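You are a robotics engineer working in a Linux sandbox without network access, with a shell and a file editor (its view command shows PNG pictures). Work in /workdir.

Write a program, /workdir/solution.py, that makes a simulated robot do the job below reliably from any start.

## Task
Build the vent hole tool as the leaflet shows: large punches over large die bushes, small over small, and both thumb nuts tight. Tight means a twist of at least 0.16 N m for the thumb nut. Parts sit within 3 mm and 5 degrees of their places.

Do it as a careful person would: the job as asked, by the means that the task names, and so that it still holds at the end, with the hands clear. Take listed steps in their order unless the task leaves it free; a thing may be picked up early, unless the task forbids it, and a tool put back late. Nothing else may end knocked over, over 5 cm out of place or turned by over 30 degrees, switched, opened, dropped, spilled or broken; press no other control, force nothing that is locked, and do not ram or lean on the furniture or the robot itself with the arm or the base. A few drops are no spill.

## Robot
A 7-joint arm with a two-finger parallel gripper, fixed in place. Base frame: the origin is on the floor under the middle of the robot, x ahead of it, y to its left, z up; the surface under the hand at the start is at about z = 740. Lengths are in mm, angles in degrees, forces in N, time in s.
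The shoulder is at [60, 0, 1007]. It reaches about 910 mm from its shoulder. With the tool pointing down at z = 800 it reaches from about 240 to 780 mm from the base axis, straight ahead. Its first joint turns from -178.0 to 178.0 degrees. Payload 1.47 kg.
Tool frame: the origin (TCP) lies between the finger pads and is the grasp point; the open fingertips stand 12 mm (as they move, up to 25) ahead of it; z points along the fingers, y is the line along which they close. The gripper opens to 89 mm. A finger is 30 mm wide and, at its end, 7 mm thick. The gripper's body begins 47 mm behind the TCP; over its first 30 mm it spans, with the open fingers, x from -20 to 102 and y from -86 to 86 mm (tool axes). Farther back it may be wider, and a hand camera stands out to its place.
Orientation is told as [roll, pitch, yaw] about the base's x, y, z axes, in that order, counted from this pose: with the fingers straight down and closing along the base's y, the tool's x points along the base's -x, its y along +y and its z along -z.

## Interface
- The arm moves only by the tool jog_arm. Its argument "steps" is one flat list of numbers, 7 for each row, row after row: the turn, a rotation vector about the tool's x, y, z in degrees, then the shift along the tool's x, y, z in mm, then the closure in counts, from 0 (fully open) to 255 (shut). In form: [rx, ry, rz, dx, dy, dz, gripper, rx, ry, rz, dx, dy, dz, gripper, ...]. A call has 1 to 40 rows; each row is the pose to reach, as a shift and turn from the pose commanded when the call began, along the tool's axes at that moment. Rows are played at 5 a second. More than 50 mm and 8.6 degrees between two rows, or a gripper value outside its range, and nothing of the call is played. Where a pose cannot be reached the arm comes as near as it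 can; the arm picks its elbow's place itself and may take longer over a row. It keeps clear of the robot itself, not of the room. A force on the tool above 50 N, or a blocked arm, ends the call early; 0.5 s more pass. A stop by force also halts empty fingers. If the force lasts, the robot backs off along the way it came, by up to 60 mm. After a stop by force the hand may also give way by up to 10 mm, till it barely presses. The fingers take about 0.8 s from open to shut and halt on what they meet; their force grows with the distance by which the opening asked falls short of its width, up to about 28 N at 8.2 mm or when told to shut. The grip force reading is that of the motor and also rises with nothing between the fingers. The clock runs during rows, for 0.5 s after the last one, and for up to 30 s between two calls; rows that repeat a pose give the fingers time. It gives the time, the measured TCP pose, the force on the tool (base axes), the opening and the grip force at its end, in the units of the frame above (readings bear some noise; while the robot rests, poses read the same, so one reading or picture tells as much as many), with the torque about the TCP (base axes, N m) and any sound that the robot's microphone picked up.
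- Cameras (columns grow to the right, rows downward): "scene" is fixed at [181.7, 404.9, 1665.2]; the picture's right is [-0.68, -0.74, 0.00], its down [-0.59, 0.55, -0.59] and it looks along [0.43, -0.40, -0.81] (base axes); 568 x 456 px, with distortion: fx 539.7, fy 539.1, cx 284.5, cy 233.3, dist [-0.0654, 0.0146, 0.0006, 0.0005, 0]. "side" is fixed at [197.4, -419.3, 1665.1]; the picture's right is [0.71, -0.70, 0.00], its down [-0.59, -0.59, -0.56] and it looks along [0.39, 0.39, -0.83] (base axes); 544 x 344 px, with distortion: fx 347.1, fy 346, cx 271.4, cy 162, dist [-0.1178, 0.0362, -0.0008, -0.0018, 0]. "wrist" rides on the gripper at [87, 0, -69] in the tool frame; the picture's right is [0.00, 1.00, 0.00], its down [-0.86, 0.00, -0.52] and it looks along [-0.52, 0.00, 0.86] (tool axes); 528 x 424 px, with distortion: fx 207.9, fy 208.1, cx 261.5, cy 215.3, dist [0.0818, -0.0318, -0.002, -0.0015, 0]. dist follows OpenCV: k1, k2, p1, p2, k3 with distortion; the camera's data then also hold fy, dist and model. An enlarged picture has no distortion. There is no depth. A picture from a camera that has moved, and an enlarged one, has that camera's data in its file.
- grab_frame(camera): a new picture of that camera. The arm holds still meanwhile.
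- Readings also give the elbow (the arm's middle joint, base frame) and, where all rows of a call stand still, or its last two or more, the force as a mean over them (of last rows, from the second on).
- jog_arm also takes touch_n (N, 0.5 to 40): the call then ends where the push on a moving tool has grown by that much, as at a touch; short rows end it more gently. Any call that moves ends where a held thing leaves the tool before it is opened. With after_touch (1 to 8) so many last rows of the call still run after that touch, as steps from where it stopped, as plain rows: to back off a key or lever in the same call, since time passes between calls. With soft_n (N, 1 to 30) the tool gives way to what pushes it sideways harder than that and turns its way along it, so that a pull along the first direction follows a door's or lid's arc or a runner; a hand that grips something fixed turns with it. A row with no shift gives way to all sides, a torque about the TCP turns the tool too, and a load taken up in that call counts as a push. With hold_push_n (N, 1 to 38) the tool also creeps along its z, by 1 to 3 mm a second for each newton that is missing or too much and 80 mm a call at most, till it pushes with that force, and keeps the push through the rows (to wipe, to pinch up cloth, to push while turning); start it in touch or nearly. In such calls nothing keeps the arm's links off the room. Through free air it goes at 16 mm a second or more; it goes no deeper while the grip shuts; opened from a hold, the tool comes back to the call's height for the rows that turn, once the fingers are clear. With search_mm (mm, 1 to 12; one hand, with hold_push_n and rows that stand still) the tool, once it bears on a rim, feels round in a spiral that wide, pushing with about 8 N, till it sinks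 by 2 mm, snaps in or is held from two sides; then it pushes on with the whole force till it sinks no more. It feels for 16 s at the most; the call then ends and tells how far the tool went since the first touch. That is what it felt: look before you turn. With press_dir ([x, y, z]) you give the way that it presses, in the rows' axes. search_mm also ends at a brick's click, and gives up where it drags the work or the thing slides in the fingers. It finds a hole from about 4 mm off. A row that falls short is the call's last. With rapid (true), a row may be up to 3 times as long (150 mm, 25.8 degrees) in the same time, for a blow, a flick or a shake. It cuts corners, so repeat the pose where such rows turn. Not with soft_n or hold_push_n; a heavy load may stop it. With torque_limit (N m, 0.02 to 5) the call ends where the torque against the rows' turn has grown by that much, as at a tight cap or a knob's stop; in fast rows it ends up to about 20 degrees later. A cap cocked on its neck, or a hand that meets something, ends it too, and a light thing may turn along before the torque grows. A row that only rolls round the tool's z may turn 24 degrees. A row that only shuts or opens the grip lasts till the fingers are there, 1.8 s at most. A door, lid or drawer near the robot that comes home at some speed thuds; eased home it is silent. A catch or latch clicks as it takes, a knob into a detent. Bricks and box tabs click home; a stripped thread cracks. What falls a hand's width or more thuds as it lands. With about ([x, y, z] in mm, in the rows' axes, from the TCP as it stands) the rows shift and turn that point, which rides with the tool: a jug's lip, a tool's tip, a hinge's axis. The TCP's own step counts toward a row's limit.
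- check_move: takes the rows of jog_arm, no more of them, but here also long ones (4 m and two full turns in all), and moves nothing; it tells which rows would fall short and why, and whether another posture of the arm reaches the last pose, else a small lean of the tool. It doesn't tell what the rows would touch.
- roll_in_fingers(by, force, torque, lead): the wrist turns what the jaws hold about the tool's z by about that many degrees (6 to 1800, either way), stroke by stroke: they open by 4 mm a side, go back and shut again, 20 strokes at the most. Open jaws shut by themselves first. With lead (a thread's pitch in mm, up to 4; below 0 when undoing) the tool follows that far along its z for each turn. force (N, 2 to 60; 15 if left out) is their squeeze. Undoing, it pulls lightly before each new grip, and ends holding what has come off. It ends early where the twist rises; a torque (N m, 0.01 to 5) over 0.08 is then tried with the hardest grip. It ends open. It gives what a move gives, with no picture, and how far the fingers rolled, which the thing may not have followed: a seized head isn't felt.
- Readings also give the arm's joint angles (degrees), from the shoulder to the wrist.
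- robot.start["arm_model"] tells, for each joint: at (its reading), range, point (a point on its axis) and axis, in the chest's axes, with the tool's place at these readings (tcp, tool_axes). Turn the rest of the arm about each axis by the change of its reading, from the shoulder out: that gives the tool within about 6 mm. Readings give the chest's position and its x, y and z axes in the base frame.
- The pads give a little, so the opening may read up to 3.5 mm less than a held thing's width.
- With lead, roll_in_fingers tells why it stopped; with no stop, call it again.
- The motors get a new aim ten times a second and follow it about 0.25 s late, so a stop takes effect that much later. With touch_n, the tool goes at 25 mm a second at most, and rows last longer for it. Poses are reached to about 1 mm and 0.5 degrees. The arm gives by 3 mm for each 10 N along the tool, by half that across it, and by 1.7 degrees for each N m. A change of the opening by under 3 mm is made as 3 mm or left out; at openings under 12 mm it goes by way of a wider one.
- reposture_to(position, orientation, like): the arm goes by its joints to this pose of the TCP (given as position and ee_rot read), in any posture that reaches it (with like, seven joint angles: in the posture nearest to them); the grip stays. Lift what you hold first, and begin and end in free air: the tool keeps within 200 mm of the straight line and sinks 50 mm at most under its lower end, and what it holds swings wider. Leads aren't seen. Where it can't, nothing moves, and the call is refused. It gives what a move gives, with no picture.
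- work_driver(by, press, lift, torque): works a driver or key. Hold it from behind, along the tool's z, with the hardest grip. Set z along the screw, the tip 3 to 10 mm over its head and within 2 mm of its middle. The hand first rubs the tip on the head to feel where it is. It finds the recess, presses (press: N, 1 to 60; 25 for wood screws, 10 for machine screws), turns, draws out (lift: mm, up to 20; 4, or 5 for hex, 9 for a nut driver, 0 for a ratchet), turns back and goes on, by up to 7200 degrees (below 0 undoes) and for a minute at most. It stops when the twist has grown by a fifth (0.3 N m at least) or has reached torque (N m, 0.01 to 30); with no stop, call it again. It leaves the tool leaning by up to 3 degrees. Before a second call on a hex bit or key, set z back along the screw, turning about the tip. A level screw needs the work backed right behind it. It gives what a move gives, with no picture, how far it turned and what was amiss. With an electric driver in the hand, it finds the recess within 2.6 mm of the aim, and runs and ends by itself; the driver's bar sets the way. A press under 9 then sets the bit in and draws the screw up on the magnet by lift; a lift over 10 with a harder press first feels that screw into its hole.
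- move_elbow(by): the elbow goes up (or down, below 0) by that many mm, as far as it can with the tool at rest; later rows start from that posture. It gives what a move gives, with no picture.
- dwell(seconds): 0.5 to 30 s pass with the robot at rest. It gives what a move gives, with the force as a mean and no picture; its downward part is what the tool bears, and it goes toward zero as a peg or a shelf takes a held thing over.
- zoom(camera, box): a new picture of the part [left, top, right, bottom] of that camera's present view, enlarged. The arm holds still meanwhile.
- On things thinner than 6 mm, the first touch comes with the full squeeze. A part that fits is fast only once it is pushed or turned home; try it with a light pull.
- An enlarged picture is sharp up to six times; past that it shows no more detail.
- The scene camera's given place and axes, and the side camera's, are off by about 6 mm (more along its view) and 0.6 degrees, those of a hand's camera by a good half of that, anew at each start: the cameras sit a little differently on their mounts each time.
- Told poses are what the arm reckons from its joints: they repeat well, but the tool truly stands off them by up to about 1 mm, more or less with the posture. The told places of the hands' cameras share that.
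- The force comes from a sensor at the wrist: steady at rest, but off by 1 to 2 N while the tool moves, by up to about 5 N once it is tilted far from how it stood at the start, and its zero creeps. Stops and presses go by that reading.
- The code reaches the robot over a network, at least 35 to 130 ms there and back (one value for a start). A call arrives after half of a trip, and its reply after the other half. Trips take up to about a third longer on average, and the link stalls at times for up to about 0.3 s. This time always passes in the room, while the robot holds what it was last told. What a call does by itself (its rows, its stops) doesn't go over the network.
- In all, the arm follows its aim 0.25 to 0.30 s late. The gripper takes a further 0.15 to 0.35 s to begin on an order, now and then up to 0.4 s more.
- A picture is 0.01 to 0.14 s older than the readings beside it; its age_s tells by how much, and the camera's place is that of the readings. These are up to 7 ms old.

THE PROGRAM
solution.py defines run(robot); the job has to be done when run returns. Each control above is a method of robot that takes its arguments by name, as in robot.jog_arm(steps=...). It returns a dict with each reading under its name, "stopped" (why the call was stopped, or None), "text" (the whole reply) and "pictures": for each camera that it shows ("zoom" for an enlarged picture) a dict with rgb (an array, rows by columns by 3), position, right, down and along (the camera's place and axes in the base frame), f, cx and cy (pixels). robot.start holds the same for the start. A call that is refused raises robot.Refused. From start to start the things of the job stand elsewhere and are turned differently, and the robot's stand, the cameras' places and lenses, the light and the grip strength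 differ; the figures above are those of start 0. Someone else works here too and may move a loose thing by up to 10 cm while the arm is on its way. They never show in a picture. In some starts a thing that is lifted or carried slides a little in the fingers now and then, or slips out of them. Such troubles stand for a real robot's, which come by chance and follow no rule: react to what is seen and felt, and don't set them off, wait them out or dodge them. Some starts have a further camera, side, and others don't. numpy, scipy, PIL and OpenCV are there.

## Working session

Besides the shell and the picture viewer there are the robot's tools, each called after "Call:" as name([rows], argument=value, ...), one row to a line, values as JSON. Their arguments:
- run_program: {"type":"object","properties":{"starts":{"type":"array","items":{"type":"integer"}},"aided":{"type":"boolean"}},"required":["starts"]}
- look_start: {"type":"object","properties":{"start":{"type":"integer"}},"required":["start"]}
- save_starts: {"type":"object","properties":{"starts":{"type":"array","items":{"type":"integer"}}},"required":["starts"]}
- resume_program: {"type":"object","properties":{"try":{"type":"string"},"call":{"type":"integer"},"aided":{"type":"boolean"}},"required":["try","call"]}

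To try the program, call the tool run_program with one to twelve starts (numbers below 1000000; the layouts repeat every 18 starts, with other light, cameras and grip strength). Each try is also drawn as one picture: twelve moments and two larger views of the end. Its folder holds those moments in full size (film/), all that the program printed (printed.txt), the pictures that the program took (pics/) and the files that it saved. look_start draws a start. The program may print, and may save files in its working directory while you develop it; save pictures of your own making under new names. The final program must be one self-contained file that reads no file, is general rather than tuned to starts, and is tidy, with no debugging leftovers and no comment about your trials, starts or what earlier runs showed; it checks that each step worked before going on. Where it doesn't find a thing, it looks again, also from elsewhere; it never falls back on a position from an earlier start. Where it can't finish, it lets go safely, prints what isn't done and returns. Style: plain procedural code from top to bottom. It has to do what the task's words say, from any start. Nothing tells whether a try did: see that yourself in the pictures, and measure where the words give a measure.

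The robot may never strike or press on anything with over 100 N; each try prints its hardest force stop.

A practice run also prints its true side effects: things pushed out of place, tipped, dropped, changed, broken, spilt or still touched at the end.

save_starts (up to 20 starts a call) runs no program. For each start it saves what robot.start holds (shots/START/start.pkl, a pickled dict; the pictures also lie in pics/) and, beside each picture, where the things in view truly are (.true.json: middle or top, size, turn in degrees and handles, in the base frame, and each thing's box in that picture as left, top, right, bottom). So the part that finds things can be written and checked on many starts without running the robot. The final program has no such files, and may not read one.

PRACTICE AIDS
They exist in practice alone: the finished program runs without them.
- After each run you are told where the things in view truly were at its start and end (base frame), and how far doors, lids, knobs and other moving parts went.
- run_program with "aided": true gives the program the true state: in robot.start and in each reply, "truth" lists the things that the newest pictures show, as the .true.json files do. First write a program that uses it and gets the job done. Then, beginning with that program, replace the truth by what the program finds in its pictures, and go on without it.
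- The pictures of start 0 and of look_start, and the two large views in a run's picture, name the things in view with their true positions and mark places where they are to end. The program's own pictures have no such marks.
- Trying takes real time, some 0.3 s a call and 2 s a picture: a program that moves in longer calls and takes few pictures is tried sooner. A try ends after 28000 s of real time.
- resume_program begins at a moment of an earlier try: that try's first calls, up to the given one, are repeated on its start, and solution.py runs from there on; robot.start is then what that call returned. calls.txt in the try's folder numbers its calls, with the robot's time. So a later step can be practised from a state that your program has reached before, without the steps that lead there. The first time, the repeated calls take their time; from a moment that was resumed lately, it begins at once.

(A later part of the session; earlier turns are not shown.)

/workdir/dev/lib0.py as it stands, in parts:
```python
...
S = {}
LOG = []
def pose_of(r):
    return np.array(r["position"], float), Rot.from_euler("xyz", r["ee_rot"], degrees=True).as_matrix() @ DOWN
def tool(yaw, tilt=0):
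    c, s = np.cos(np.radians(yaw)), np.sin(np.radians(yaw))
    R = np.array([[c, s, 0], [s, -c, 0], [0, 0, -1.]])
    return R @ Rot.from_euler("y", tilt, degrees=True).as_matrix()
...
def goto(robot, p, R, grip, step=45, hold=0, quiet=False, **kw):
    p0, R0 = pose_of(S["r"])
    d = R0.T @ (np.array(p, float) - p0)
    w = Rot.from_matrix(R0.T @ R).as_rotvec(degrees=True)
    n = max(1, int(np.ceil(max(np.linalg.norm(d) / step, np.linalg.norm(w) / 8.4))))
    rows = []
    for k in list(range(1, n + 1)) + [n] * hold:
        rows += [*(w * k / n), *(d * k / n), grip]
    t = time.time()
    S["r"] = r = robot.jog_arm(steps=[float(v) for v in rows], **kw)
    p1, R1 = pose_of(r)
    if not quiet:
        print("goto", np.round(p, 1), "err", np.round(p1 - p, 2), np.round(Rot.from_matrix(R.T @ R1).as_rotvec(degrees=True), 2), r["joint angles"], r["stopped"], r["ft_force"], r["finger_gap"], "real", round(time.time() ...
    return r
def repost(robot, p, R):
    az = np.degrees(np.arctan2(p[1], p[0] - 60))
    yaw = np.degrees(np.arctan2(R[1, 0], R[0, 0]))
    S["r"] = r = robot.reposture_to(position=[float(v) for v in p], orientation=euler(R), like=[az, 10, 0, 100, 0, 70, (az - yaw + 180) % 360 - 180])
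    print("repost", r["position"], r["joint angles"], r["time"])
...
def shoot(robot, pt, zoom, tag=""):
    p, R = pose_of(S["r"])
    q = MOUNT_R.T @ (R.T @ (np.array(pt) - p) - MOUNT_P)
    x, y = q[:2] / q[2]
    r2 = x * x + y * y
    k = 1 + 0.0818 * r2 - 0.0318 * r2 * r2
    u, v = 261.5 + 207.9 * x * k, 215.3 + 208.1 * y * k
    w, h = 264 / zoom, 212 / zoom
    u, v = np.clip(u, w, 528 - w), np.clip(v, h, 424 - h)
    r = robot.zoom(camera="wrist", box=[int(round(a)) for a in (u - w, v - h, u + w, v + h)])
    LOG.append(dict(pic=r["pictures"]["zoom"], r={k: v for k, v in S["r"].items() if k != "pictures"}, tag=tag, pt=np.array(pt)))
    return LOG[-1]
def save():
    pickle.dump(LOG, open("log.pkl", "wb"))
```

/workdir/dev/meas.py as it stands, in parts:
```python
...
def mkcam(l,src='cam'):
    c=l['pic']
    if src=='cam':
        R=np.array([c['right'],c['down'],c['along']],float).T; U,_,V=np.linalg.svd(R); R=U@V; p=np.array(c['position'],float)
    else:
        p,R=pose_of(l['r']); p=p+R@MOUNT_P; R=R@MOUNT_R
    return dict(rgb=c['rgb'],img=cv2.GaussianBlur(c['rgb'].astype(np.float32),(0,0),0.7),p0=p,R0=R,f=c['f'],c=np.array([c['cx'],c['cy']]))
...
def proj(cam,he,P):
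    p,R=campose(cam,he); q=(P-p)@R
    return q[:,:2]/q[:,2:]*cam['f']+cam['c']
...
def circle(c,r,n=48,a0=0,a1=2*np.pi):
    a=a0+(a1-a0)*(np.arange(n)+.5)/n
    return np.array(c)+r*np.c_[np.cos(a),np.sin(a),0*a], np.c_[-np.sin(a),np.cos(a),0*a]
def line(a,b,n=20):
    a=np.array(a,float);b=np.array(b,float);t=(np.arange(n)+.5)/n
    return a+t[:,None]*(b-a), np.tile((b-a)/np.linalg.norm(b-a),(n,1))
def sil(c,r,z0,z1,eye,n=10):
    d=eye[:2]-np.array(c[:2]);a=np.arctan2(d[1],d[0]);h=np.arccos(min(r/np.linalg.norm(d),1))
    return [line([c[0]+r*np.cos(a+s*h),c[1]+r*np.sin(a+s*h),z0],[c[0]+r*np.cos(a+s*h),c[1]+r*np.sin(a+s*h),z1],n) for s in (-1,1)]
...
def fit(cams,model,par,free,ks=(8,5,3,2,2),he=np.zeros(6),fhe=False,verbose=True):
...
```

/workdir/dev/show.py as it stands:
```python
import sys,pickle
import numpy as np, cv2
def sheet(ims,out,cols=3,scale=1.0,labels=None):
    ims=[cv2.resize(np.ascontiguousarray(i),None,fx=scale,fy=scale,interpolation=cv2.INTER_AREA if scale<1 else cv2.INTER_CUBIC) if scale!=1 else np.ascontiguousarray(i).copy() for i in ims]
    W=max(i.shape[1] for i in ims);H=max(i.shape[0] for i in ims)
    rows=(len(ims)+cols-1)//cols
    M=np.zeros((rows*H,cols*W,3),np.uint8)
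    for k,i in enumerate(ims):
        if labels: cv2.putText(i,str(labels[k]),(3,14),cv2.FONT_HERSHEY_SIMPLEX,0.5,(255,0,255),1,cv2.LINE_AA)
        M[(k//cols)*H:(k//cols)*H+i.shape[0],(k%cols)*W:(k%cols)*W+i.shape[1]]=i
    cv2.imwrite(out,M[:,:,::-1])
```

View /workdir/pics/a.png

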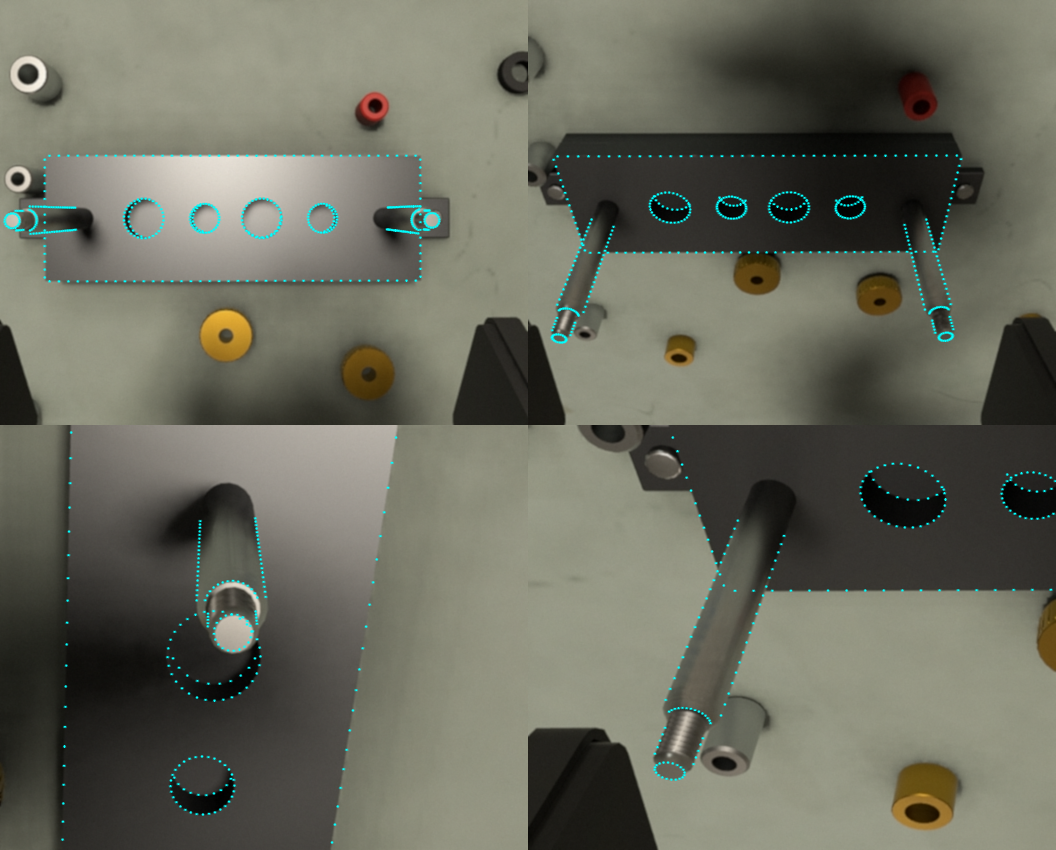

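```bash
cd /workdir/dev && cat > m1.py <<'EOF'
from meas import *
L=pickle.load(open('/workdir/runs/005_start0/log.pkl','rb'))
for src in ('tool','cam'):
    cams=[mkcam(l,src) for l in L[:26]]
    par=dict(x=608.5,y=50.7,yaw=90,L=210,W=70,z=762,p0=-50,p1=-16,p2=16,p3=50,rL=11.1,rS=8.1,dep=11.5,post=84,rp=6,zs=837,zt=849,rt=4,rtt=3.0,rs=4.8)
    par,he=fit(cams,base,par,[k for k in par if k!='L'],ks=(4,3,2,2),fhe=True,he=np.array([3.2,.3,1.3,.12,.41,0]))
    # parts
    T={26:(691,165,11,6.2,22),28:(496,174,8,4.2,22),30:(480,-144,11,6.5,22),32:(520,-239,8,4.5,22),34:(670,-294,9,0,41),36:(775,17,7,0,41),38:(696,-119,12,6.3,8)}
    def part(q,eye):
        f=[circle([q['x'],q['y'],q['z']],q['ro'],48)]
        if q['ri']>0: f.append(circle([q['x'],q['y'],q['z']],q['ri'],32))
        f+=sil([q['x'],q['y']],q['rs'],q['z']-7,q['z']-1,eye)
        return f
    for i,(x,y,ro,ri,h) in T.items():
        cs=[mkcam(L[j],src) for j in (i,i+1)]
        print(L[i]['tag'],(x,y),end=' ')
        fit(cs,part,dict(x=x,y=y,z=740+h,ro=ro-.5,ri=ri,rs=ro),['x','y','z','ro','rs']+(['ri'] if ri else []),he=he,ks=(5,3,2,1.5))
    def bar(q,eye):
        c,s=np.cos(np.radians(q['yaw'])),np.sin(np.radians(q['yaw']))
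        W=lambda a,b,z:np.array([q['x']+a*c-b*s,q['y']+a*s+b*c,z])
        l,w,z=q['L']/2,q['W']/2,q['z']
        C=[W(-l,-w,z),W(l,-w,z),W(l,w,z),W(-l,w,z)]
        f=[line(C[i],C[(i+1)%4],40 if i%2==0 else 16) for i in range(4)]
        for sg in (-1,1): f.append(circle(W(sg*q['post'],0,z),q['rp'],32))
        if 'rL' in q:
            for i,p in enumerate((-50,-16,16,50)):
                f.append(circle(W(p,0,z),q['rL'] if i%2 else q['rS'],32))
                f.append(circle(W(p,0,z-q['dep']),q['bL'] if i%2 else q['bS'],32))
        return f
    cs=[mkcam(L[j],src) for j in (40,41)]
    p=dict(x=639,y=308,yaw=90,L=210,W=42,z=752,post=84,rp=6.4,rL=11.4,rS=8.4,bL=6.3,bS=4.3,dep=2);p1,_=fit(cs,bar,p,list(p),he=he,ks=(4,3,2,1.5))
    cs2=[mkcam(L[j],src) for j in (42,43)]
    p=dict(x=726,y=326,yaw=96,L=210,W=34,z=750,post=84,rp=6.4);p2,_=fit(cs2,bar,p,list(p),he=he,ks=(4,3,2,1.5))
pickle.dump(he,open('he0.pkl','wb'))
EOF
python3 m1.py
```

```text
{'x': 609.43, 'y': 49.91, 'yaw': 89.91, 'L': 210.0, 'W': 70.07, 'z': 761.0, 'p0': -50.02, 'p1': -15.99, 'p2': 16.01, 'p3': 50.04, 'rL': 11.08, 'rS': 8.08, 'dep': 11.44, 'post': 84.09, 'rp': 5.93, 'zs': 835.4, 'zt': 848.0, 'rt': 3.94, 'rtt': 3.01, 'rs': 4.71} he [3.48 0.2  2.51 0.24 0.32 0.13] med 0.278
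large die bush (691, 165) {'x': 690.5, 'y': 164.8, 'z': 761.42, 'ro': 10.03, 'ri': 6.03, 'rs': 9.99} he [3.48 0.2  2.51 0.24 0.32 0.13] med 0.09
small die bush (496, 174) {'x': 495.37, 'y': 174.6, 'z': 762.0, 'ro': 7.02, 'ri': 4.03, 'rs': 7.93} he [3.48 0.2  2.51 0.24 0.32 0.13] med 0.102
large spring sleeve (480, -144) {'x': 479.36, 'y': -143.93, 'z': 760.95, 'ro': 10.94, 'ri': 6.23, 'rs': 10.96} he [3.48 0.2  2.51 0.24 0.32 0.13] med 0.157
small spring sleeve (520, -239) {'x': 519.41, 'y': -239.08, 'z': 760.57, 'ro': 7.98, 'ri': 4.28, 'rs': 8.07} he [3.48 0.2  2.51 0.24 0.32 0.13] med 0.247
large punch (670, -294) {'x': 669.63, 'y': -293.66, 'z': 780.69, 'ro': 8.44, 'ri': 0.0, 'rs': 8.85} he [3.48 0.2  2.51 0.24 0.32 0.13] med 0.177
small punch (775, 17) {'x': 774.78, 'y': 16.8, 'z': 778.93, 'ro': 6.7, 'ri': 0.0, 'rs': 6.64} he [3.48 0.2  2.51 0.24 0.32 0.13] med 0.267
buffer ring (696, -119) {'x': 696.01, 'y': -119.03, 'z': 747.4, 'ro': 11.96, 'ri': 6.32, 'rs': 11.95} he [3.48 0.2  2.51 0.24 0.32 0.13] med 0.233
{'x': 638.89, 'y': 308.49, 'yaw': 90.1, 'L': 209.11, 'W': 41.57, 'z': 750.54, 'post': 83.9, 'rp': 6.6, 'rL': 10.9, 'rS': 7.93, 'bL': 6.06, 'bS': 4.08, 'dep': 2.07} he [3.48 0.2  2.51 0.24 0.32 0.13] med 0.267
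{'x': 726.13, 'y': 326.38, 'yaw': 95.82, 'L': 209.58, 'W': 33.69, 'z': 748.84, 'post': 83.75, 'rp': 6.73} he [3.48 0.2  2.51 0.24 0.32 0.13] med 0.311
{'x': 608.18, 'y': 50.79, 'yaw': 90.06, 'L': 210.0, 'W': 70.02, 'z': 762.47, 'p0': -50.05, 'p1': -16.04, 'p2': 15.89, 'p3': 49.93, 'rL': 11.06, 'rS': 8.1, 'dep': 11.3, 'post': 84.11, 'rp': 5.91, 'zs': 836.6, 'zt': 849.36, 'rt': 3.96, 'rtt': 2.98, 'rs': 4.67} he [ 2.99  0.52  1.55  0.18  0.44 -0.07] med 0.26
large die bush (691, 165) {'x': 688.23, 'y': 165.01, 'z': 759.88, 'ro': 11.0, 'ri': 6.08, 'rs': 10.8} he [ 2.99  0.52  1.55  0.18  0.44 -0.07] med 0.166
small die bush (496, 174) {'x': 496.06, 'y': 174.46, 'z': 761.86, 'ro': 6.45, 'ri': 4.48, 'rs': 7.18} he [ 2.99  0.52  1.55  0.18  0.44 -0.07] med 0.241
large spring sleeve (480, -144) {'x': 478.94, 'y': -143.17, 'z': 762.73, 'ro': 11.05, 'ri': 5.24, 'rs': 10.36} he [ 2.99  0.52  1.55  0.18  0.44 -0.07] med 0.334
small spring sleeve (520, -239) {'x': 519.61, 'y': -238.47, 'z': 762.71, 'ro': 7.9, 'ri': 5.08, 'rs': 7.87} he [ 2.99  0.52  1.55  0.18  0.44 -0.07] med 0.144
large punch (670, -294) {'x': 668.68, 'y': -292.94, 'z': 781.12, 'ro': 8.8, 'ri': 0.0, 'rs': 8.78} he [ 2.99  0.52  1.55  0.18  0.44 -0.07] med 0.163
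small punch (775, 17) {'x': 774.38, 'y': 17.67, 'z': 781.75, 'ro': 6.79, 'ri': 0.0, 'rs': 6.6} he [ 2.99  0.52  1.55  0.18  0.44 -0.07] med 0.171
buffer ring (696, -119) {'x': 694.19, 'y': -118.12, 'z': 747.82, 'ro': 12.0, 'ri': 6.33, 'rs': 11.97} he [ 2.99  0.52  1.55  0.18  0.44 -0.07] med 0.221
{'x': 637.48, 'y': 308.71, 'yaw': 90.22, 'L': 209.44, 'W': 41.67, 'z': 751.21, 'post': 84.06, 'rp': 6.62, 'rL': 10.91, 'rS': 7.94, 'bL': 6.07, 'bS': 4.07, 'dep': 2.07} he [ 2.99  0.52  1.55  0.18  0.44 -0.07] med 0.266
{'x': 724.47, 'y': 326.52, 'yaw': 95.94, 'L': 209.61, 'W': 33.82, 'z': 749.81, 'post': 83.72, 'rp': 6.73} he [ 2.99  0.52  1.55  0.18  0.44 -0.07] med 0.287
```

```bash
cd /workdir
cat > solution.py <<'EOF'
import sys
sys.path.insert(0, "/workdir/dev")
from lib0 import *
def jog(robot, d, w=(0,0,0), n=1, hold=0, grip=0, **kw):
    p0, R0 = pose_of(S["r"])
    rows = []
    for k in list(range(1, n + 1)) + [n] * hold:
        rows += [*(np.array(w) * k / n), *(np.array(d) * k / n), grip]
    S["r"] = r = robot.jog_arm(steps=[float(v) for v in rows], **kw)
    p1, R1 = pose_of(r)
    print("jog", d, w, "moved", np.round(R0.T @ (p1 - p0), 2), np.round(Rot.from_matrix(R0.T @ R1).as_rotvec(degrees=True), 2), "at", r["position"], r["ft_force"], r["stopped"], r["time"])
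    return r
def run(robot):
    S["r"] = robot.start
    cam = robot.start["pictures"]["scene"]
    repost(robot, [520, 130, 1080], tool(0, 0))
    P = np.array([520, 130, 1080.])
    for name, g in (("side", 0), ("side", 195), ("front", 195), ("front", 135), ("front", 0)):
        ray = P + [0, 0, 40] - cam["position"]; ray /= np.linalg.norm(ray)
        z = np.array([0, 0, -1.]); z -= ray * (z @ ray); z /= np.linalg.norm(z)
        if name == "side":
            y = ray; R = np.array([np.cross(y, z), y, z]).T
        else:
            x = ray; R = np.array([x, np.cross(z, x), z]).T
        goto(robot, P, R, g, hold=4, quiet=True)
        p, R = pose_of(S["r"])
        q = p - 55 * R[:, 2] + (30 * R[:, 0]) - cam["position"]
        u = cam["cx"] + cam["f"] * (q @ cam["right"]) / (q @ cam["along"]); v = cam["cy"] + cam["f"] * (q @ cam["down"]) / (q @ cam["along"])
        r = robot.zoom(camera="scene", box=[int(u - 125), int(v - 100), int(u + 125), int(v + 100)])
        LOG.append(dict(pic=r["pictures"]["zoom"], r={k: v for k, v in S["r"].items() if k != "pictures"}, tag=name))
    repost(robot, [560, -80, 900], tool(90, 0))
    save()
    for k in range(2): jog(robot, (0, 0, 0), hold=2)
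    for d in [(0.3, 0, 0)] * 5 + [(-0.3, 0, 0)] * 5 + [(0, 0.3, 0)] * 5 + [(0, -0.3, 0)] * 5:
        jog(robot, d)
    for d in [(10, 0, 0), (-10, 0, 0), (0, 10, 0), (0, -10, 0), (0, 0, 10), (0, 0, 10), (0, 0, 30), (0, 0, -30)]:
        jog(robot, d)
        jog(robot, (0, 0, 0), hold=2)
    goto(robot, [520, -80, 790], tool(90, 0), 255, hold=3)
    r = jog(robot, (0, 0, 35), n=14, grip=255, touch_n=3); print(r["text"])
    jog(robot, (0, 0, 0), hold=3, grip=255)
    for k in range(3): jog(robot, (0, 0, 1), hold=3, grip=255)
    for k in range(6): jog(robot, (0, 0, -1), hold=3, grip=255)
    jog(robot, (0, 0, -30), grip=255)
    for g in (0, 60, 135, 195):
        jog(robot, (0, 0, 0), grip=g, hold=4)
        r = jog(robot, (0, 0, 50), n=20, grip=g, touch_n=3)
        r = jog(robot, (0, 0, 0), hold=3, grip=g); print(r["finger_gap"])
        jog(robot, (0, 0, -25), grip=g)
EOF
```

```text
(no output)
```

Call:
run_program(starts=[0])

```text
start 0: the program ran to its end; ended at 104 s after 79 calls; force stops 0; side effects: none; picture: runs/006_start0/film.png
truly, at the start (base frame, mm): large die bush middle [786.0, 241.0, 751.0], turned 44.0 degrees; large spring sleeve middle [774.0, -383.0, 751.0], turned 3.0 degrees; large punch middle [821.0, -256.0, 760.0], turned 44.0 degrees; small die bush middle [632.0, 170.0, 751.0], turned -53.0 degrees; small spring sleeve middle [673.0, -30.0, 751.0], turned -71.0 degrees; small punch middle [775.0, 17.0, 760.0], turned -143.0 degrees; large die bush middle [691.0, 165.0, 751.0], turned -173.0 degrees; large spring sleeve middle [480.0, -144.0, 751.0], turned 90.0 degrees; large punch middle [670.0, -294.0, 760.0], turned -79.0 degrees; small die bush middle [496.0, 174.0, 751.0], turned -178.0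 degrees; small spring sleeve middle [520.0, -239.0, 751.0], turned 44.0 degrees; small punch middle [510.0, -421.0, 760.0], turned 151.0 degrees; punch guide middle [639.0, 308.0, 746.0], turned -90.0 degrees; striker bar middle [726.0, 326.0, 745.0], turned -84.0 degrees; brass spacer middle [790.0, 110.0, 747.0], turned 129.0 degrees; buffer ring middle [696.0, -119.0, 744.0], turned -151.0 degrees
truly, at the end (base frame, mm): large die bush middle [786.0, 241.0, 751.0], turned 44.0 degrees; large spring sleeve middle [774.0, -383.0, 751.0], turned 3.0 degrees; large punch middle [821.0, -256.0, 760.0], turned 44.0 degrees; small die bush middle [632.0, 170.0, 751.0], turned -53.0 degrees; small spring sleeve middle [673.0, -30.0, 751.0], turned -71.0 degrees; small punch middle [775.0, 17.0, 760.0], turned -143.0 degrees; large die bush middle [691.0, 165.0, 751.0], turned -173.0 degrees; large spring sleeve middle [480.0, -144.0, 751.0], turned 90.0 degrees; large punch middle [670.0, -294.0, 760.0], turned -79.0 degrees; small die bush middle [496.0, 174.0, 751.0], turned -178.0 degrees; small spring sleeve middle [520.0, -239.0, 751.0], turned 44.0 degrees; small punch middle [510.0, -421.0, 760.0], turned 151.0 degrees; punch guide middle [639.0, 308.0, 746.0], turned -90.0 degrees; striker bar middle [726.0, 326.0, 745.0], turned -84.0 degrees; brass spacer middle [790.0, 110.0, 747.0], turned 129.0 degrees; buffer ring middle [696.0, -119.0, 744.0], turned -151.0 degrees
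.2, -79.7, 797.0] [0.3, 0.4, 0.1] None 73.6
jog (0, 0, 0) (0, 0, 0) moved [ 0.  -0.3 -0. ] [ 0.1 -0.   0. ] at [520.9, -79.7, 797.0] [0.0, 0.2, -0.1] None 76.2
jog (0, 0, 50) (0, 0, 0) moved [-0.6  -0.44 44.7 ] [0. 0. 0.] at [520.7, -80.3, 752.3] [-0.3, 0.1, 0.7] stopped in row 20: the force on the tool changed by as much as was asked; the commanded pose now lies on the row's line, as far along as the tool got 80.8
jog (0, 0, 0) (0, 0, 0) moved [-0.1  0.  -0.1] [0. 0. 0.] at [520.7, -80.4, 752.4] [-0.3, 0.0, 0.4] None 82.2
88.9
jog (0, 0, -25) (0, 0, 0) moved [  0.5    0.03 -24.8 ] [-0.1  0.  -0. ] at [520.6, -79.9, 777.2] [0.7, 0.2, 0.1] None 83.0
jog (0, 0, 0) (0, 0, 0) moved [ 0.2  0.2 -0.1] [0. 0. 0.] at [520.8, -79.7, 777.3] [0.0, 0.2, 0.0] None 85.4
jog (0, 0, 50) (0, 0, 0) moved [-0.6   0.27 18.1 ] [ 0.1 -0.   0. ] at [521.2, -80.3, 759.2] [-0.1, 0.4, 0.7] stopped in row 9: the force on the tool changed by as much as was asked; the commanded pose now lies on the row's line, as far along as the tool got 87.8
jog (0, 0, 0) (0, 0, 0) moved [0. 0. 0.] [0. 0. 0.] at [521.2, -80.3, 759.2] [0.1, 0.2, 0.3] None 89.2
67.9
jog (0, 0, -25) (0, 0, 0) moved [  0.4   -0.87 -24.9 ] [-0.1  0.  -0. ] at [520.2, -79.9, 784.1] [-0.1, 0.0, 0.2] None 90.0
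jog (0, 0, 0) (0, 0, 0) moved [-0.1  0.3 -0.2] [0. 0. 0.] at [520.5, -80.0, 784.3] [0.0, 0.1, 0.0] None 92.2
jog (0, 0, 50) (0, 0, 0) moved [ 0.1   0.36 20.2 ] [ 0.1 -0.   0. ] at [521.0, -79.9, 764.1] [-0.1, 0.4, 0.8] stopped in row 10: the force on the tool changed by as much as was asked; the commanded pose now lies on the row's line, as far along as the tool got 94.8
jog (0, 0, 0) (0, 0, 0) moved [0. 0. 0.] [-0.1  0.  -0. ] at [521.0, -79.9, 764.1] [0.1, 0.3, 0.5] None 96.2
41.6
jog (0, 0, -25) (0, 0, 0) moved [ -0.5   -0.13 -24.4 ] [-0.   0.  -0.1] at [520.7, -80.4, 788.5] [-0.6, 0.3, -0.2] None 97.0
jog (0, 0, 0) (0, 0, 0) moved [-0.   0.4 -0.2] [-0.1 -0.   0.1] at [521.1, -80.4, 788.7] [0.3, 0.2, 0.0] None 99.0
jog (0, 0, 50) (0, 0, 0) moved [ 0.2   0.19 23.7 ] [ 0.1  0.  -0. ] at [521.5, -80.2, 765.0] [0.1, 0.0, 0.7] stopped in row 12: the force on the tool changed by as much as was asked; the commanded pose now lies on the row's line, as far along as the tool got 101.9
jog (0, 0, 0) (0, 0, 0) moved [ 0.  -0.1 -0. ] [-0.1 -0.   0. ] at [521.4, -80.2, 765.0] [0.1, 0.0, 0.1] None 103.3
20.6
jog (0, 0, -25) (0, 0, 0) moved [  0.41  -1.28 -24.71] [ 0.   0.  -0.1] at [519.9, -79.8, 789.7] [0.3, 0.0, 0.0] None 104.1
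```

```bash
cd /workdir && head -75 runs/006_start0/printed.txt | cut -c1-150 | sed 's/(0, 0, 0) moved/m/; s/ None//'; python3 - <<'EOF'
import sys,pickle
sys.path.insert(0,'/workdir/dev')
from meas import *
L=pickle.load(open('/workdir/runs/006_start0/log.pkl','rb'))
ims=[]
for l in L:
    c=mkcam(l);p,R=pose_of(l['r'])
    ax=0 if l['tag']=='side' else 1
    a=np.arange(-110,130,0.4) if ax==0 else np.arange(-120,120,0.4); z=np.arange(-170,40,0.4)
    A,Z=np.meshgrid(a,z);P=p+A.reshape(-1,1)*R[:,ax]+Z.reshape(-1,1)*R[:,2]
    uv=proj(c,np.zeros(6),P).astype(np.float32).reshape(A.shape+(2,))
    im=cv2.remap(c['rgb'],uv[...,0],uv[...,1],cv2.INTER_CUBIC)
    im=(255*(im/255.)**0.6).astype(np.uint8)
    for v in range(-160,140,20):
        j=int((v-a[0])/0.4);i=int((v-z[0])/0.4)
        if 0<=j<im.shape[1]: im[::4,j]=(255,0,0);cv2.putText(im,str(v),(j-10,im.shape[0]-3),0,0.35,(255,255,0))
        if 0<=i<im.shape[0]: im[i,::4]=(255,0,0);cv2.putText(im,str(v),(0,i),0,0.35,(255,255,0))
    ims.append(im)
sheet(ims,'/workdir/pics/a.png',3)
EOF
```

```text
repost [520.2, 130.1, 1079.8] [12.8, 0.2, 3.0, 98.1, 0.0, 81.9, 15.6] 3.2
repost [559.9, -80.0, 900.1] [-20.8, 11.4, 12.3, 114.7, -2.9, 54.4, -96.9] 19.3
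jog (0, 0, 0) m [ 0.  -0.  -0.1] [0.1 0.  0.1] at [559.9, -80.0, 900.2] [-0.4, 0.3, 0.0] 20.6
jog (0, 0, 0) m [0. 0. 0.] [0. 0. 0.] at [559.9, -80.0, 900.2] [-0.2, 0.4, 0.2] 21.8
jog (0.3, 0, 0) m [0. 0. 0.] [0. 0. 0.] at [559.9, -80.0, 900.2] [-0.1, 0.4, 0.5] 22.6
jog (0.3, 0, 0) m [0. 0. 0.] [0. 0. 0.] at [559.9, -80.0, 900.2] [-0.3, 0.3, 0.5] 23.4
jog (0.3, 0, 0) m [1.5  0.19 0.  ] [-0.1 -0.  -0. ] at [560.1, -78.5, 900.2] [-0.2, 0.4, 0.2] 24.2
jog (0.3, 0, 0) m [-0.3 -0.1  0.1] [0.1 0.  0. ] at [560.0, -78.8, 900.1] [0.0, 0.3, 0.1] 25.0
jog (0.3, 0, 0) m [0. 0. 0.] [0. 0. 0.] at [560.0, -78.8, 900.1] [-0.2, 0.2, 0.2] 25.8
jog (-0.3, 0, 0) m [0. 0. 0.] [0. 0. 0.] at [560.0, -78.8, 900.1] [-0.1, 0.2, 0.4] 26.6
jog (-0.3, 0, 0) m [0. 0. 0.] [0. 0. 0.] at [560.0, -78.8, 900.1] [0.0, 0.3, -0.1] 27.4
jog (-0.3, 0, 0) m [0. 0. 0.] [0. 0. 0.] at [560.0, -78.8, 900.1] [0.0, 0.1, 0.2] 28.2
jog (-0.3, 0, 0) m [-1.4   0.11  0.1 ] [0. 0. 0.] at [560.1, -80.2, 900.0] [0.1, 0.3, -0.1] 29.1
jog (-0.3, 0, 0) m [ 0.1  0.1 -0. ] [0. 0. 0.] at [560.2, -80.1, 900.0] [0.0, 0.3, 0.1] 29.8
jog (0, 0.3, 0) m [0. 0. 0.] [0. 0. 0.] at [560.2, -80.1, 900.0] [0.0, 0.4, 0.3] 30.6
jog (0, 0.3, 0) m [0. 0. 0.] [0. 0. 0.] at [560.2, -80.1, 900.0] [0.2, 0.4, 0.3] 31.4
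jog (0, 0.3, 0) m [ 0.8  0.7 -0.3] [0. 0. 0.] at [560.9, -79.3, 900.3] [0.2, 0.4, 0.2] 32.2
jog (0, 0.3, 0) m [-0.9  0.5  0.1] [0. 0. 0.] at [561.4, -80.2, 900.2] [0.1, 0.4, 0.3] 33.0
jog (0, 0.3, 0) m [0. 0. 0.] [0. 0. 0.] at [561.4, -80.2, 900.2] [0.2, 0.1, 0.0] 33.9
jog (0, -0.3, 0) m [0. 0. 0.] [-0.1 -0.  -0. ] at [561.4, -80.2, 900.2] [-0.2, 0.3, 0.1] 34.7
jog (0, -0.3, 0) m [0. 0. 0.] [0.1 0.  0. ] at [561.4, -80.2, 900.2] [-0.1, 0.7, 0.1] 35.5
jog (0, -0.3, 0) m [ 0.09 -1.4   0.31] [-0.1 -0.  -0. ] at [560.0, -80.1, 899.9] [-0.2, 0.2, 0.3] 36.3
jog (0, -0.3, 0) m [ 0.   0.1 -0.1] [0.1 0.  0. ] at [560.1, -80.1, 900.0] [0.2, 0.3, 0.2] 37.1
jog (0, -0.3, 0) m [0. 0. 0.] [0. 0. 0.] at [560.1, -80.1, 900.0] [0.0, 0.3, 0.2] 37.9
jog (10, 0, 0) m [10.    0.07  0.12] [0. 0. 0.] at [560.2, -70.1, 899.9] [-0.1, 0.1, 0.3] 38.7
jog (0, 0, 0) m [ 0.2 -0.1 -0.1] [-0.1 -0.  -0. ] at [560.1, -69.9, 900.0] [0.0, 0.2, 0.1] 39.9
jog (-10, 0, 0) m [-9.9   0.03 -0.12] [0. 0. 0.] at [560.1, -79.8, 900.1] [-0.4, 0.1, 0.1] 40.7
jog (0, 0, 0) m [-0.3  0.1  0.1] [0.1 0.  0. ] at [560.2, -80.1, 900.0] [-0.3, 0.1, -0.2] 41.9
jog (0, 10, 0) m [-0.16 10.5  -0.44] [-0.1 -0.  -0. ] at [570.7, -80.3, 900.4] [0.3, 0.4, -0.3] 42.7
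jog (0, 0, 0) m [ 0.1 -0.5  0.4] [0. 0. 0.] at [570.2, -80.2, 900.0] [0.1, 0.4, 0.1] 43.9
jog (0, -10, 0) m [  0.36 -10.6    0.22] [0. 0. 0.] at [559.6, -79.8, 899.8] [0.1, -0.2, 0.0] 44.7
jog (0, 0, 0) m [-0.2  0.2 -0.2] [0.1 0.  0. ] at [559.8, -80.0, 900.0] [0.4, -0.1, 0.0] 45.9
jog (0, 0, 10) m [-0.12  0.23  9.8 ] [0. 0. 0.] at [560.0, -80.1, 890.2] [-0.2, 0.1, 0.3] 46.7
jog (0, 0, 0) m [ 0.1 -0.1 -0.1] [-0.1 -0.  -0. ] at [559.9, -80.0, 890.3] [0.2, 0.2, 0.4] 47.9
jog (0, 0, 10) m [-0.02 -0.08 10.6 ] [0.1 0.  0. ] at [559.8, -80.0, 879.7] [0.2, -0.1, 0.2] 48.7
jog (0, 0, 0) m [-0.2  0.1 -0.3] [-0.1 -0.  -0. ] at [559.9, -80.2, 880.0] [0.2, -0.1, 0.0] 49.9
jog (0, 0, 30) m [ 0.55  0.85 29.9 ] [0.1 0.  0. ] at [560.7, -79.6, 850.1] [0.4, 0.2, 0.5] 50.7
jog (0, 0, 0) m [-0.  -0.3  0. ] [-0.1 -0.  -0. ] at [560.4, -79.6, 850.1] [0.2, 0.5, 0.1] 51.9
jog (0, 0, -30) m [ -0.45  -0.85 -29.2 ] [0.1 0.  0. ] at [559.6, -80.1, 879.3] [-0.4, 0.2, 0.0] 52.7
jog (0, 0, 0) m [-0.1 -0.2 -0.9] [0. 0. 0.] at [559.4, -80.2, 880.2] [0.0, 0.0, 0.2] 53.9
goto [520 -80 790] err [ 0.8  0.2 -0.5] [-0.3  0.  -0.2] [-20.8, 16.5, 10.9, 129.2, -5.3, 34.4, -96.2] [-0.1, 0.1, 0.4] 0.0 real 2.61 55.7
jog (0, 0, 35) m [-0.2   0.27 25.3 ] [0. 0. 0.] at [521.2, -80.0, 764.2] [0.1, 0.2, 0.7] stopped in row 12: the force on the tool change
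time: 58.8
position: [521.2, -80.0, 764.2]
ee_rot: [0.3, 0.0, -89.8]
ft_force: [0.1, 0.2, 0.7]
wrist_torque: [-0.04, 0.03, -0.01]
finger_gap: 0.0
gripper_force: 20.4
joint angles: [-20.3, 20.2, 10.1, 129.3, -6.7, 30.8, -95.2]
elbow: [202.8, -43.1, 1263.8]
joints allow a turn about the tool's z of: [320.0, -120.0]
chest position: [-0.0, -0.0, 1007.0]
chest axes: [[1.0, 0.0, 0.0], [0.0, 1.0, 0.0], [0.0, 0.0, 1.0]]
stopped in row 12: the force on the tool changed by as much as was asked; the commanded pose now lies on the row's line, as far along as the tool got
jog (0, 0, 0) m [ 0.  -0.1 -0. ] [0. 0. 0.] at [521.1, -80.0, 764.2] [0.1, -0.1, 0.6] 60.1
jog (0, 0, 1) m [-0.   0.1  0. ] [0. 0. 0.] at [521.2, -80.0, 764.2] [-0.4, 0.3, 3.0] 61.5
jog (0, 0, 1) m [0. 0. 0.] [0. 0. 0.] at [521.2, -80.0, 764.2] [-1.5, 0.4, 5.3] 63.0
jog (0, 0, 1) m [ 0.  -0.   0.1] [0. 0. 0.] at [521.2, -80.0, 764.1] [-2.7, 0.9, 7.4] 64.4
jog (0, 0, -1) m [ 0.   0.  -0.1] [0. 0. 0.] at [521.2, -80.0, 764.2] [-1.6, 0.6, 5.3] 65.8
jog (0, 0, -1) m [0. 0. 0.] [0. 0. 0.] at [521.2, -80.0, 764.2] [-0.8, 0.2, 3.2] 67.2
jog (0, 0, -1) m [ 0.  -0.1 -0. ] [0. 0. 0.] at [521.1, -80.0, 764.2] [0.3, 0.3, 0.6] 68.6
jog (0, 0, -1) m [ 0.2  0.2 -0.8] [0. 0. 0.] at [521.3, -79.8, 765.0] [0.4, 0.3, 0.3] 70.0
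jog (0, 0, -1) m [-0.2  0.1 -1. ] [0. 0. 0.] at [521.4, -80.0, 766.0] [0.1, 0.4, 0.3] 71.4
jog (0, 0, -1) m [-0.2  -0.29 -1.2 ] [0. 0. 0.] at [521.1, -80.2, 767.2] [0.3, 0.0, 0.3] 72.8
jog (0, 0, -30) m [  0.5    0.26 -29.8 ] [-0.1  0.  -0. ] at [521.2, -79.7, 797.0] [0.3, 0.4, 0.1] 73.6
jog (0, 0, 0) m [ 0.  -0.3 -0. ] [ 0.1 -0.   0. ] at [520.9, -79.7, 797.0] [0.0, 0.2, -0.1] 76.2
jog (0, 0, 50) m [-0.6  -0.44 44.7 ] [0. 0. 0.] at [520.7, -80.3, 752.3] [-0.3, 0.1, 0.7] stopped in row 20: the force on the tool chang
jog (0, 0, 0) m [-0.1  0.  -0.1] [0. 0. 0.] at [520.7, -80.4, 752.4] [-0.3, 0.0, 0.4] 82.2
88.9
jog (0, 0, -25) m [  0.5    0.03 -24.8 ] [-0.1  0.  -0. ] at [520.6, -79.9, 777.2] [0.7, 0.2, 0.1] 83.0
jog (0, 0, 0) m [ 0.2  0.2 -0.1] [0. 0. 0.] at [520.8, -79.7, 777.3] [0.0, 0.2, 0.0] 85.4
jog (0, 0, 50) m [-0.6   0.27 18.1 ] [ 0.1 -0.   0. ] at [521.2, -80.3, 759.2] [-0.1, 0.4, 0.7] stopped in row 9: the force on the tool 
jog (0, 0, 0) m [0. 0. 0.] [0. 0. 0.] at [521.2, -80.3, 759.2] [0.1, 0.2, 0.3] 89.2
67.9
```

View /workdir/pics/a.png

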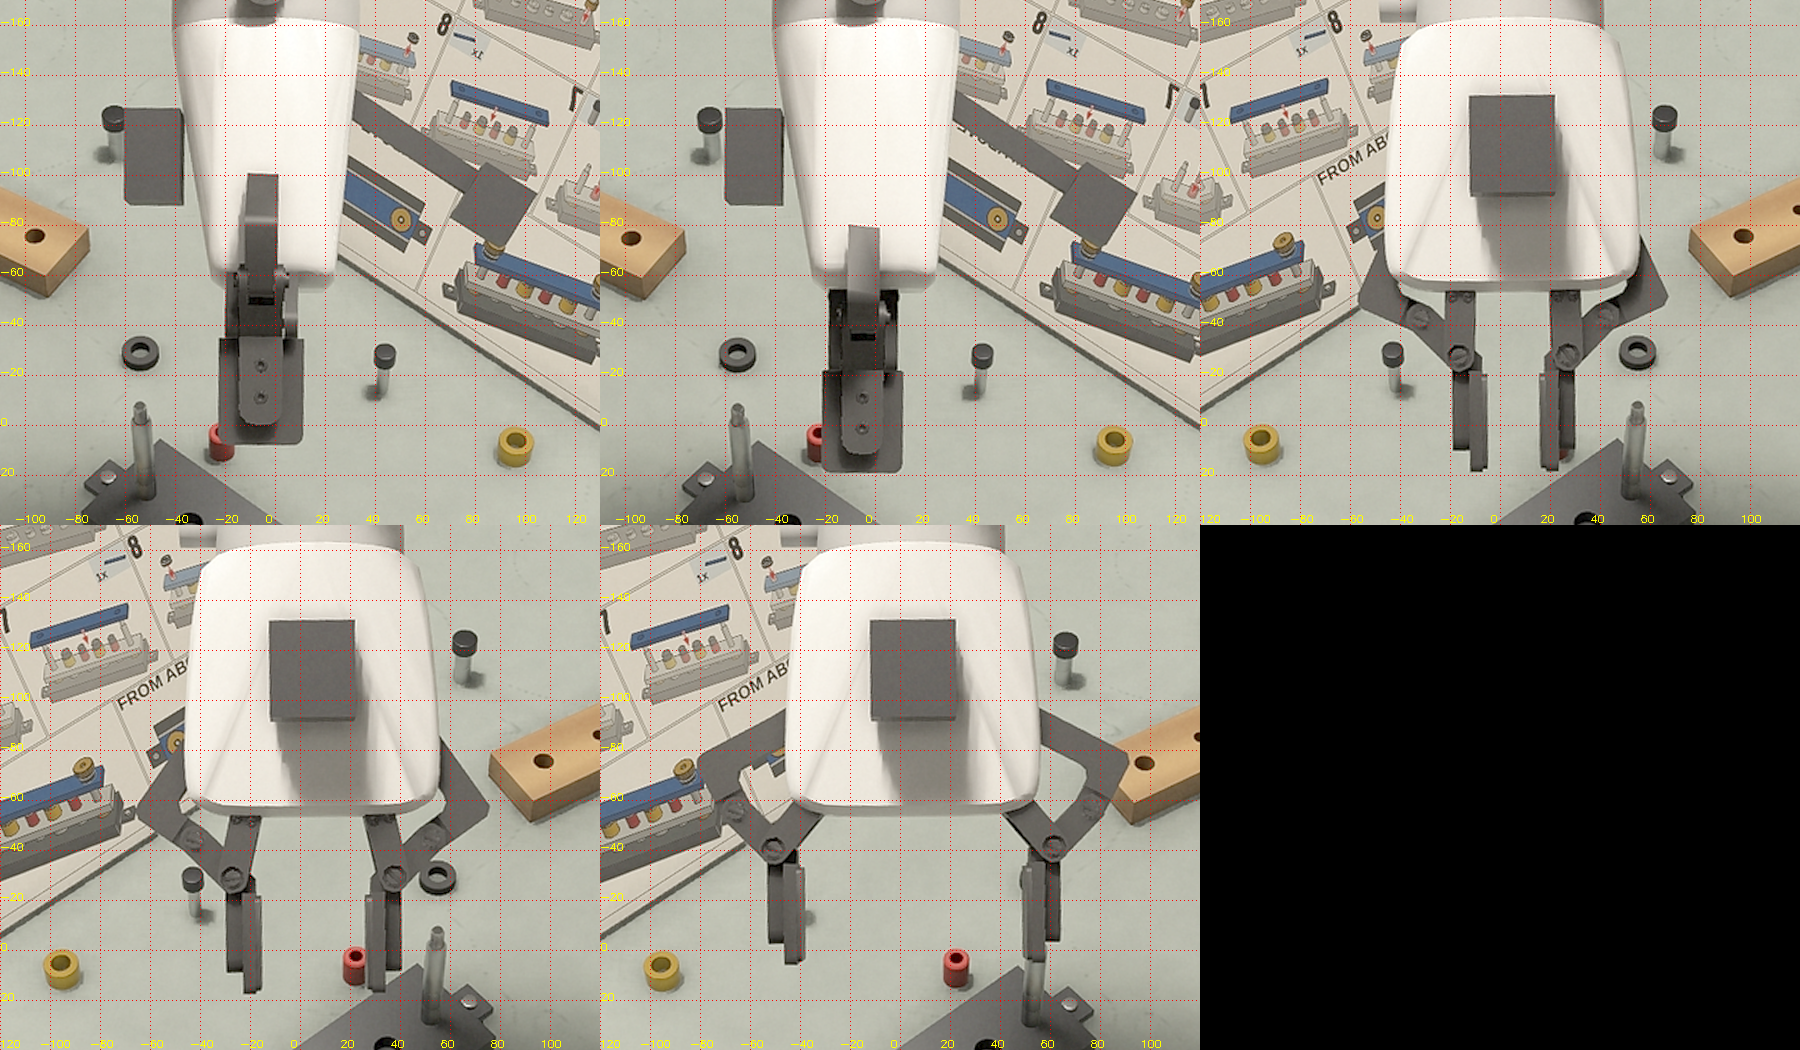

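```bash
cd /workdir
python3 - <<'EOF'
import json,sys
sys.path.insert(0,'/workdir/dev')
from lib0 import *
SH=np.array([60,0,1007.])
def stretch(p,R):
    v=p-247*R[:,2]-SH; a=v@R[:,2]; b=np.linalg.norm(v-a*R[:,2]); return np.hypot(a,b-76)
for s in range(18):
    T=json.load(open(f'/workdir/shots/{s}/pics/000_scene.true.json'))['things']
    out=[]
    for t in T:
        c=np.array(t['centre']);r=np.hypot(c[0]-60,c[1]);az=np.degrees(np.arctan2(c[1],c[0]-60))
        if t['size'][0]>100:
            res=[]
            for smax in (0,40,90):
                best=None
                for tilt in range(0,61,5):
                    for yaw in (t['yaw'],t['yaw']+180):
                        for sl in np.linspace(-smax,smax,3):
                            R=tool(yaw,tilt);d=tool(yaw)[:,0]
                            p=np.array([*(c[:2]+sl*d[:2]),742])-R@np.array([-15 if tilt else 0,0,24])
                            if stretch(p,R)<644 and best is None: best=tilt
                res.append(best)
            if res[0]!=0: out.append((t['name'][:7],round(r),round((t['yaw']-az+90)%180-90),res))
        else:
            best=None
            for tilt in range(0,61,5):
                R=tool(az,tilt);p=np.array([*c[:2],max(742,t['foot_top_z'][1]-14)])-R@np.array([-15*min(1,tilt/30),0,24])
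                if stretch(p,R)<644 and best is None: best=tilt
            if best!=0: out.append((t['name'][:1]+t['name'].split()[-1],round(r),best))
    print(s,out)
EOF
```

```text
0 [('lbush', 765, 15), ('lsleeve', 810, 25), ('lpunch', 803, 25), ('striker', 742, 70, [20, 10, 0]), ('bspacer', 738, 5)]
1 []
2 [('lbush', 756, 10), ('spunch', 737, 5), ('lpunch', 816, 30)]
3 [('sbush', 820, 30), ('bspacer', 727, 5)]
4 []
5 [('lsleeve', 763, 15), ('lsleeve', 760, 10)]
6 [('lsleeve', 740, 5), ('spunch', 792, 20), ('striker', 805, 66, [None, None, None])]
7 [('striker', 733, 78, [25, 15, 5])]
8 [('lbush', 861, 45), ('sbush', 869, 45), ('striker', 812, 42, [40, 25, 15])]
9 [('ssleeve', 743, 10), ('punch g', 765, 58, [25, 15, 5]), ('striker', 810, 69, [None, None, None]), ('bring', 751, 10)]
10 [('lbush', 820, 30), ('striker', 788, 33, [25, 15, 0])]
11 [('spunch', 763, 15), ('lbush', 723, 5), ('lsleeve', 727, 5), ('striker', 839, 77, [None, None, None])]
12 [('ssleeve', 735, 5), ('lsleeve', 784, 20), ('lpunch', 770, 15), ('striker', 721, 73, [5, 0, 0])]
13 [('spunch', 728, 5)]
14 [('lpunch', 749, 10), ('punch g', 822, 7, [30, 20, 10]), ('striker', 835, -17, [35, 25, 10])]
15 [('ssleeve', 809, 25), ('striker', 720, 77, [5, 0, 0]), ('bspacer', 863, 45)]
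16 [('lpunch', 739, 5), ('striker', 816, 25, [30, 20, 10])]
17 [('lpunch', 783, 20), ('punch g', 733, -3, [10, 0, 0]), ('striker', 848, 65, [None, None, None]), ('bring', 744, 10)]
```

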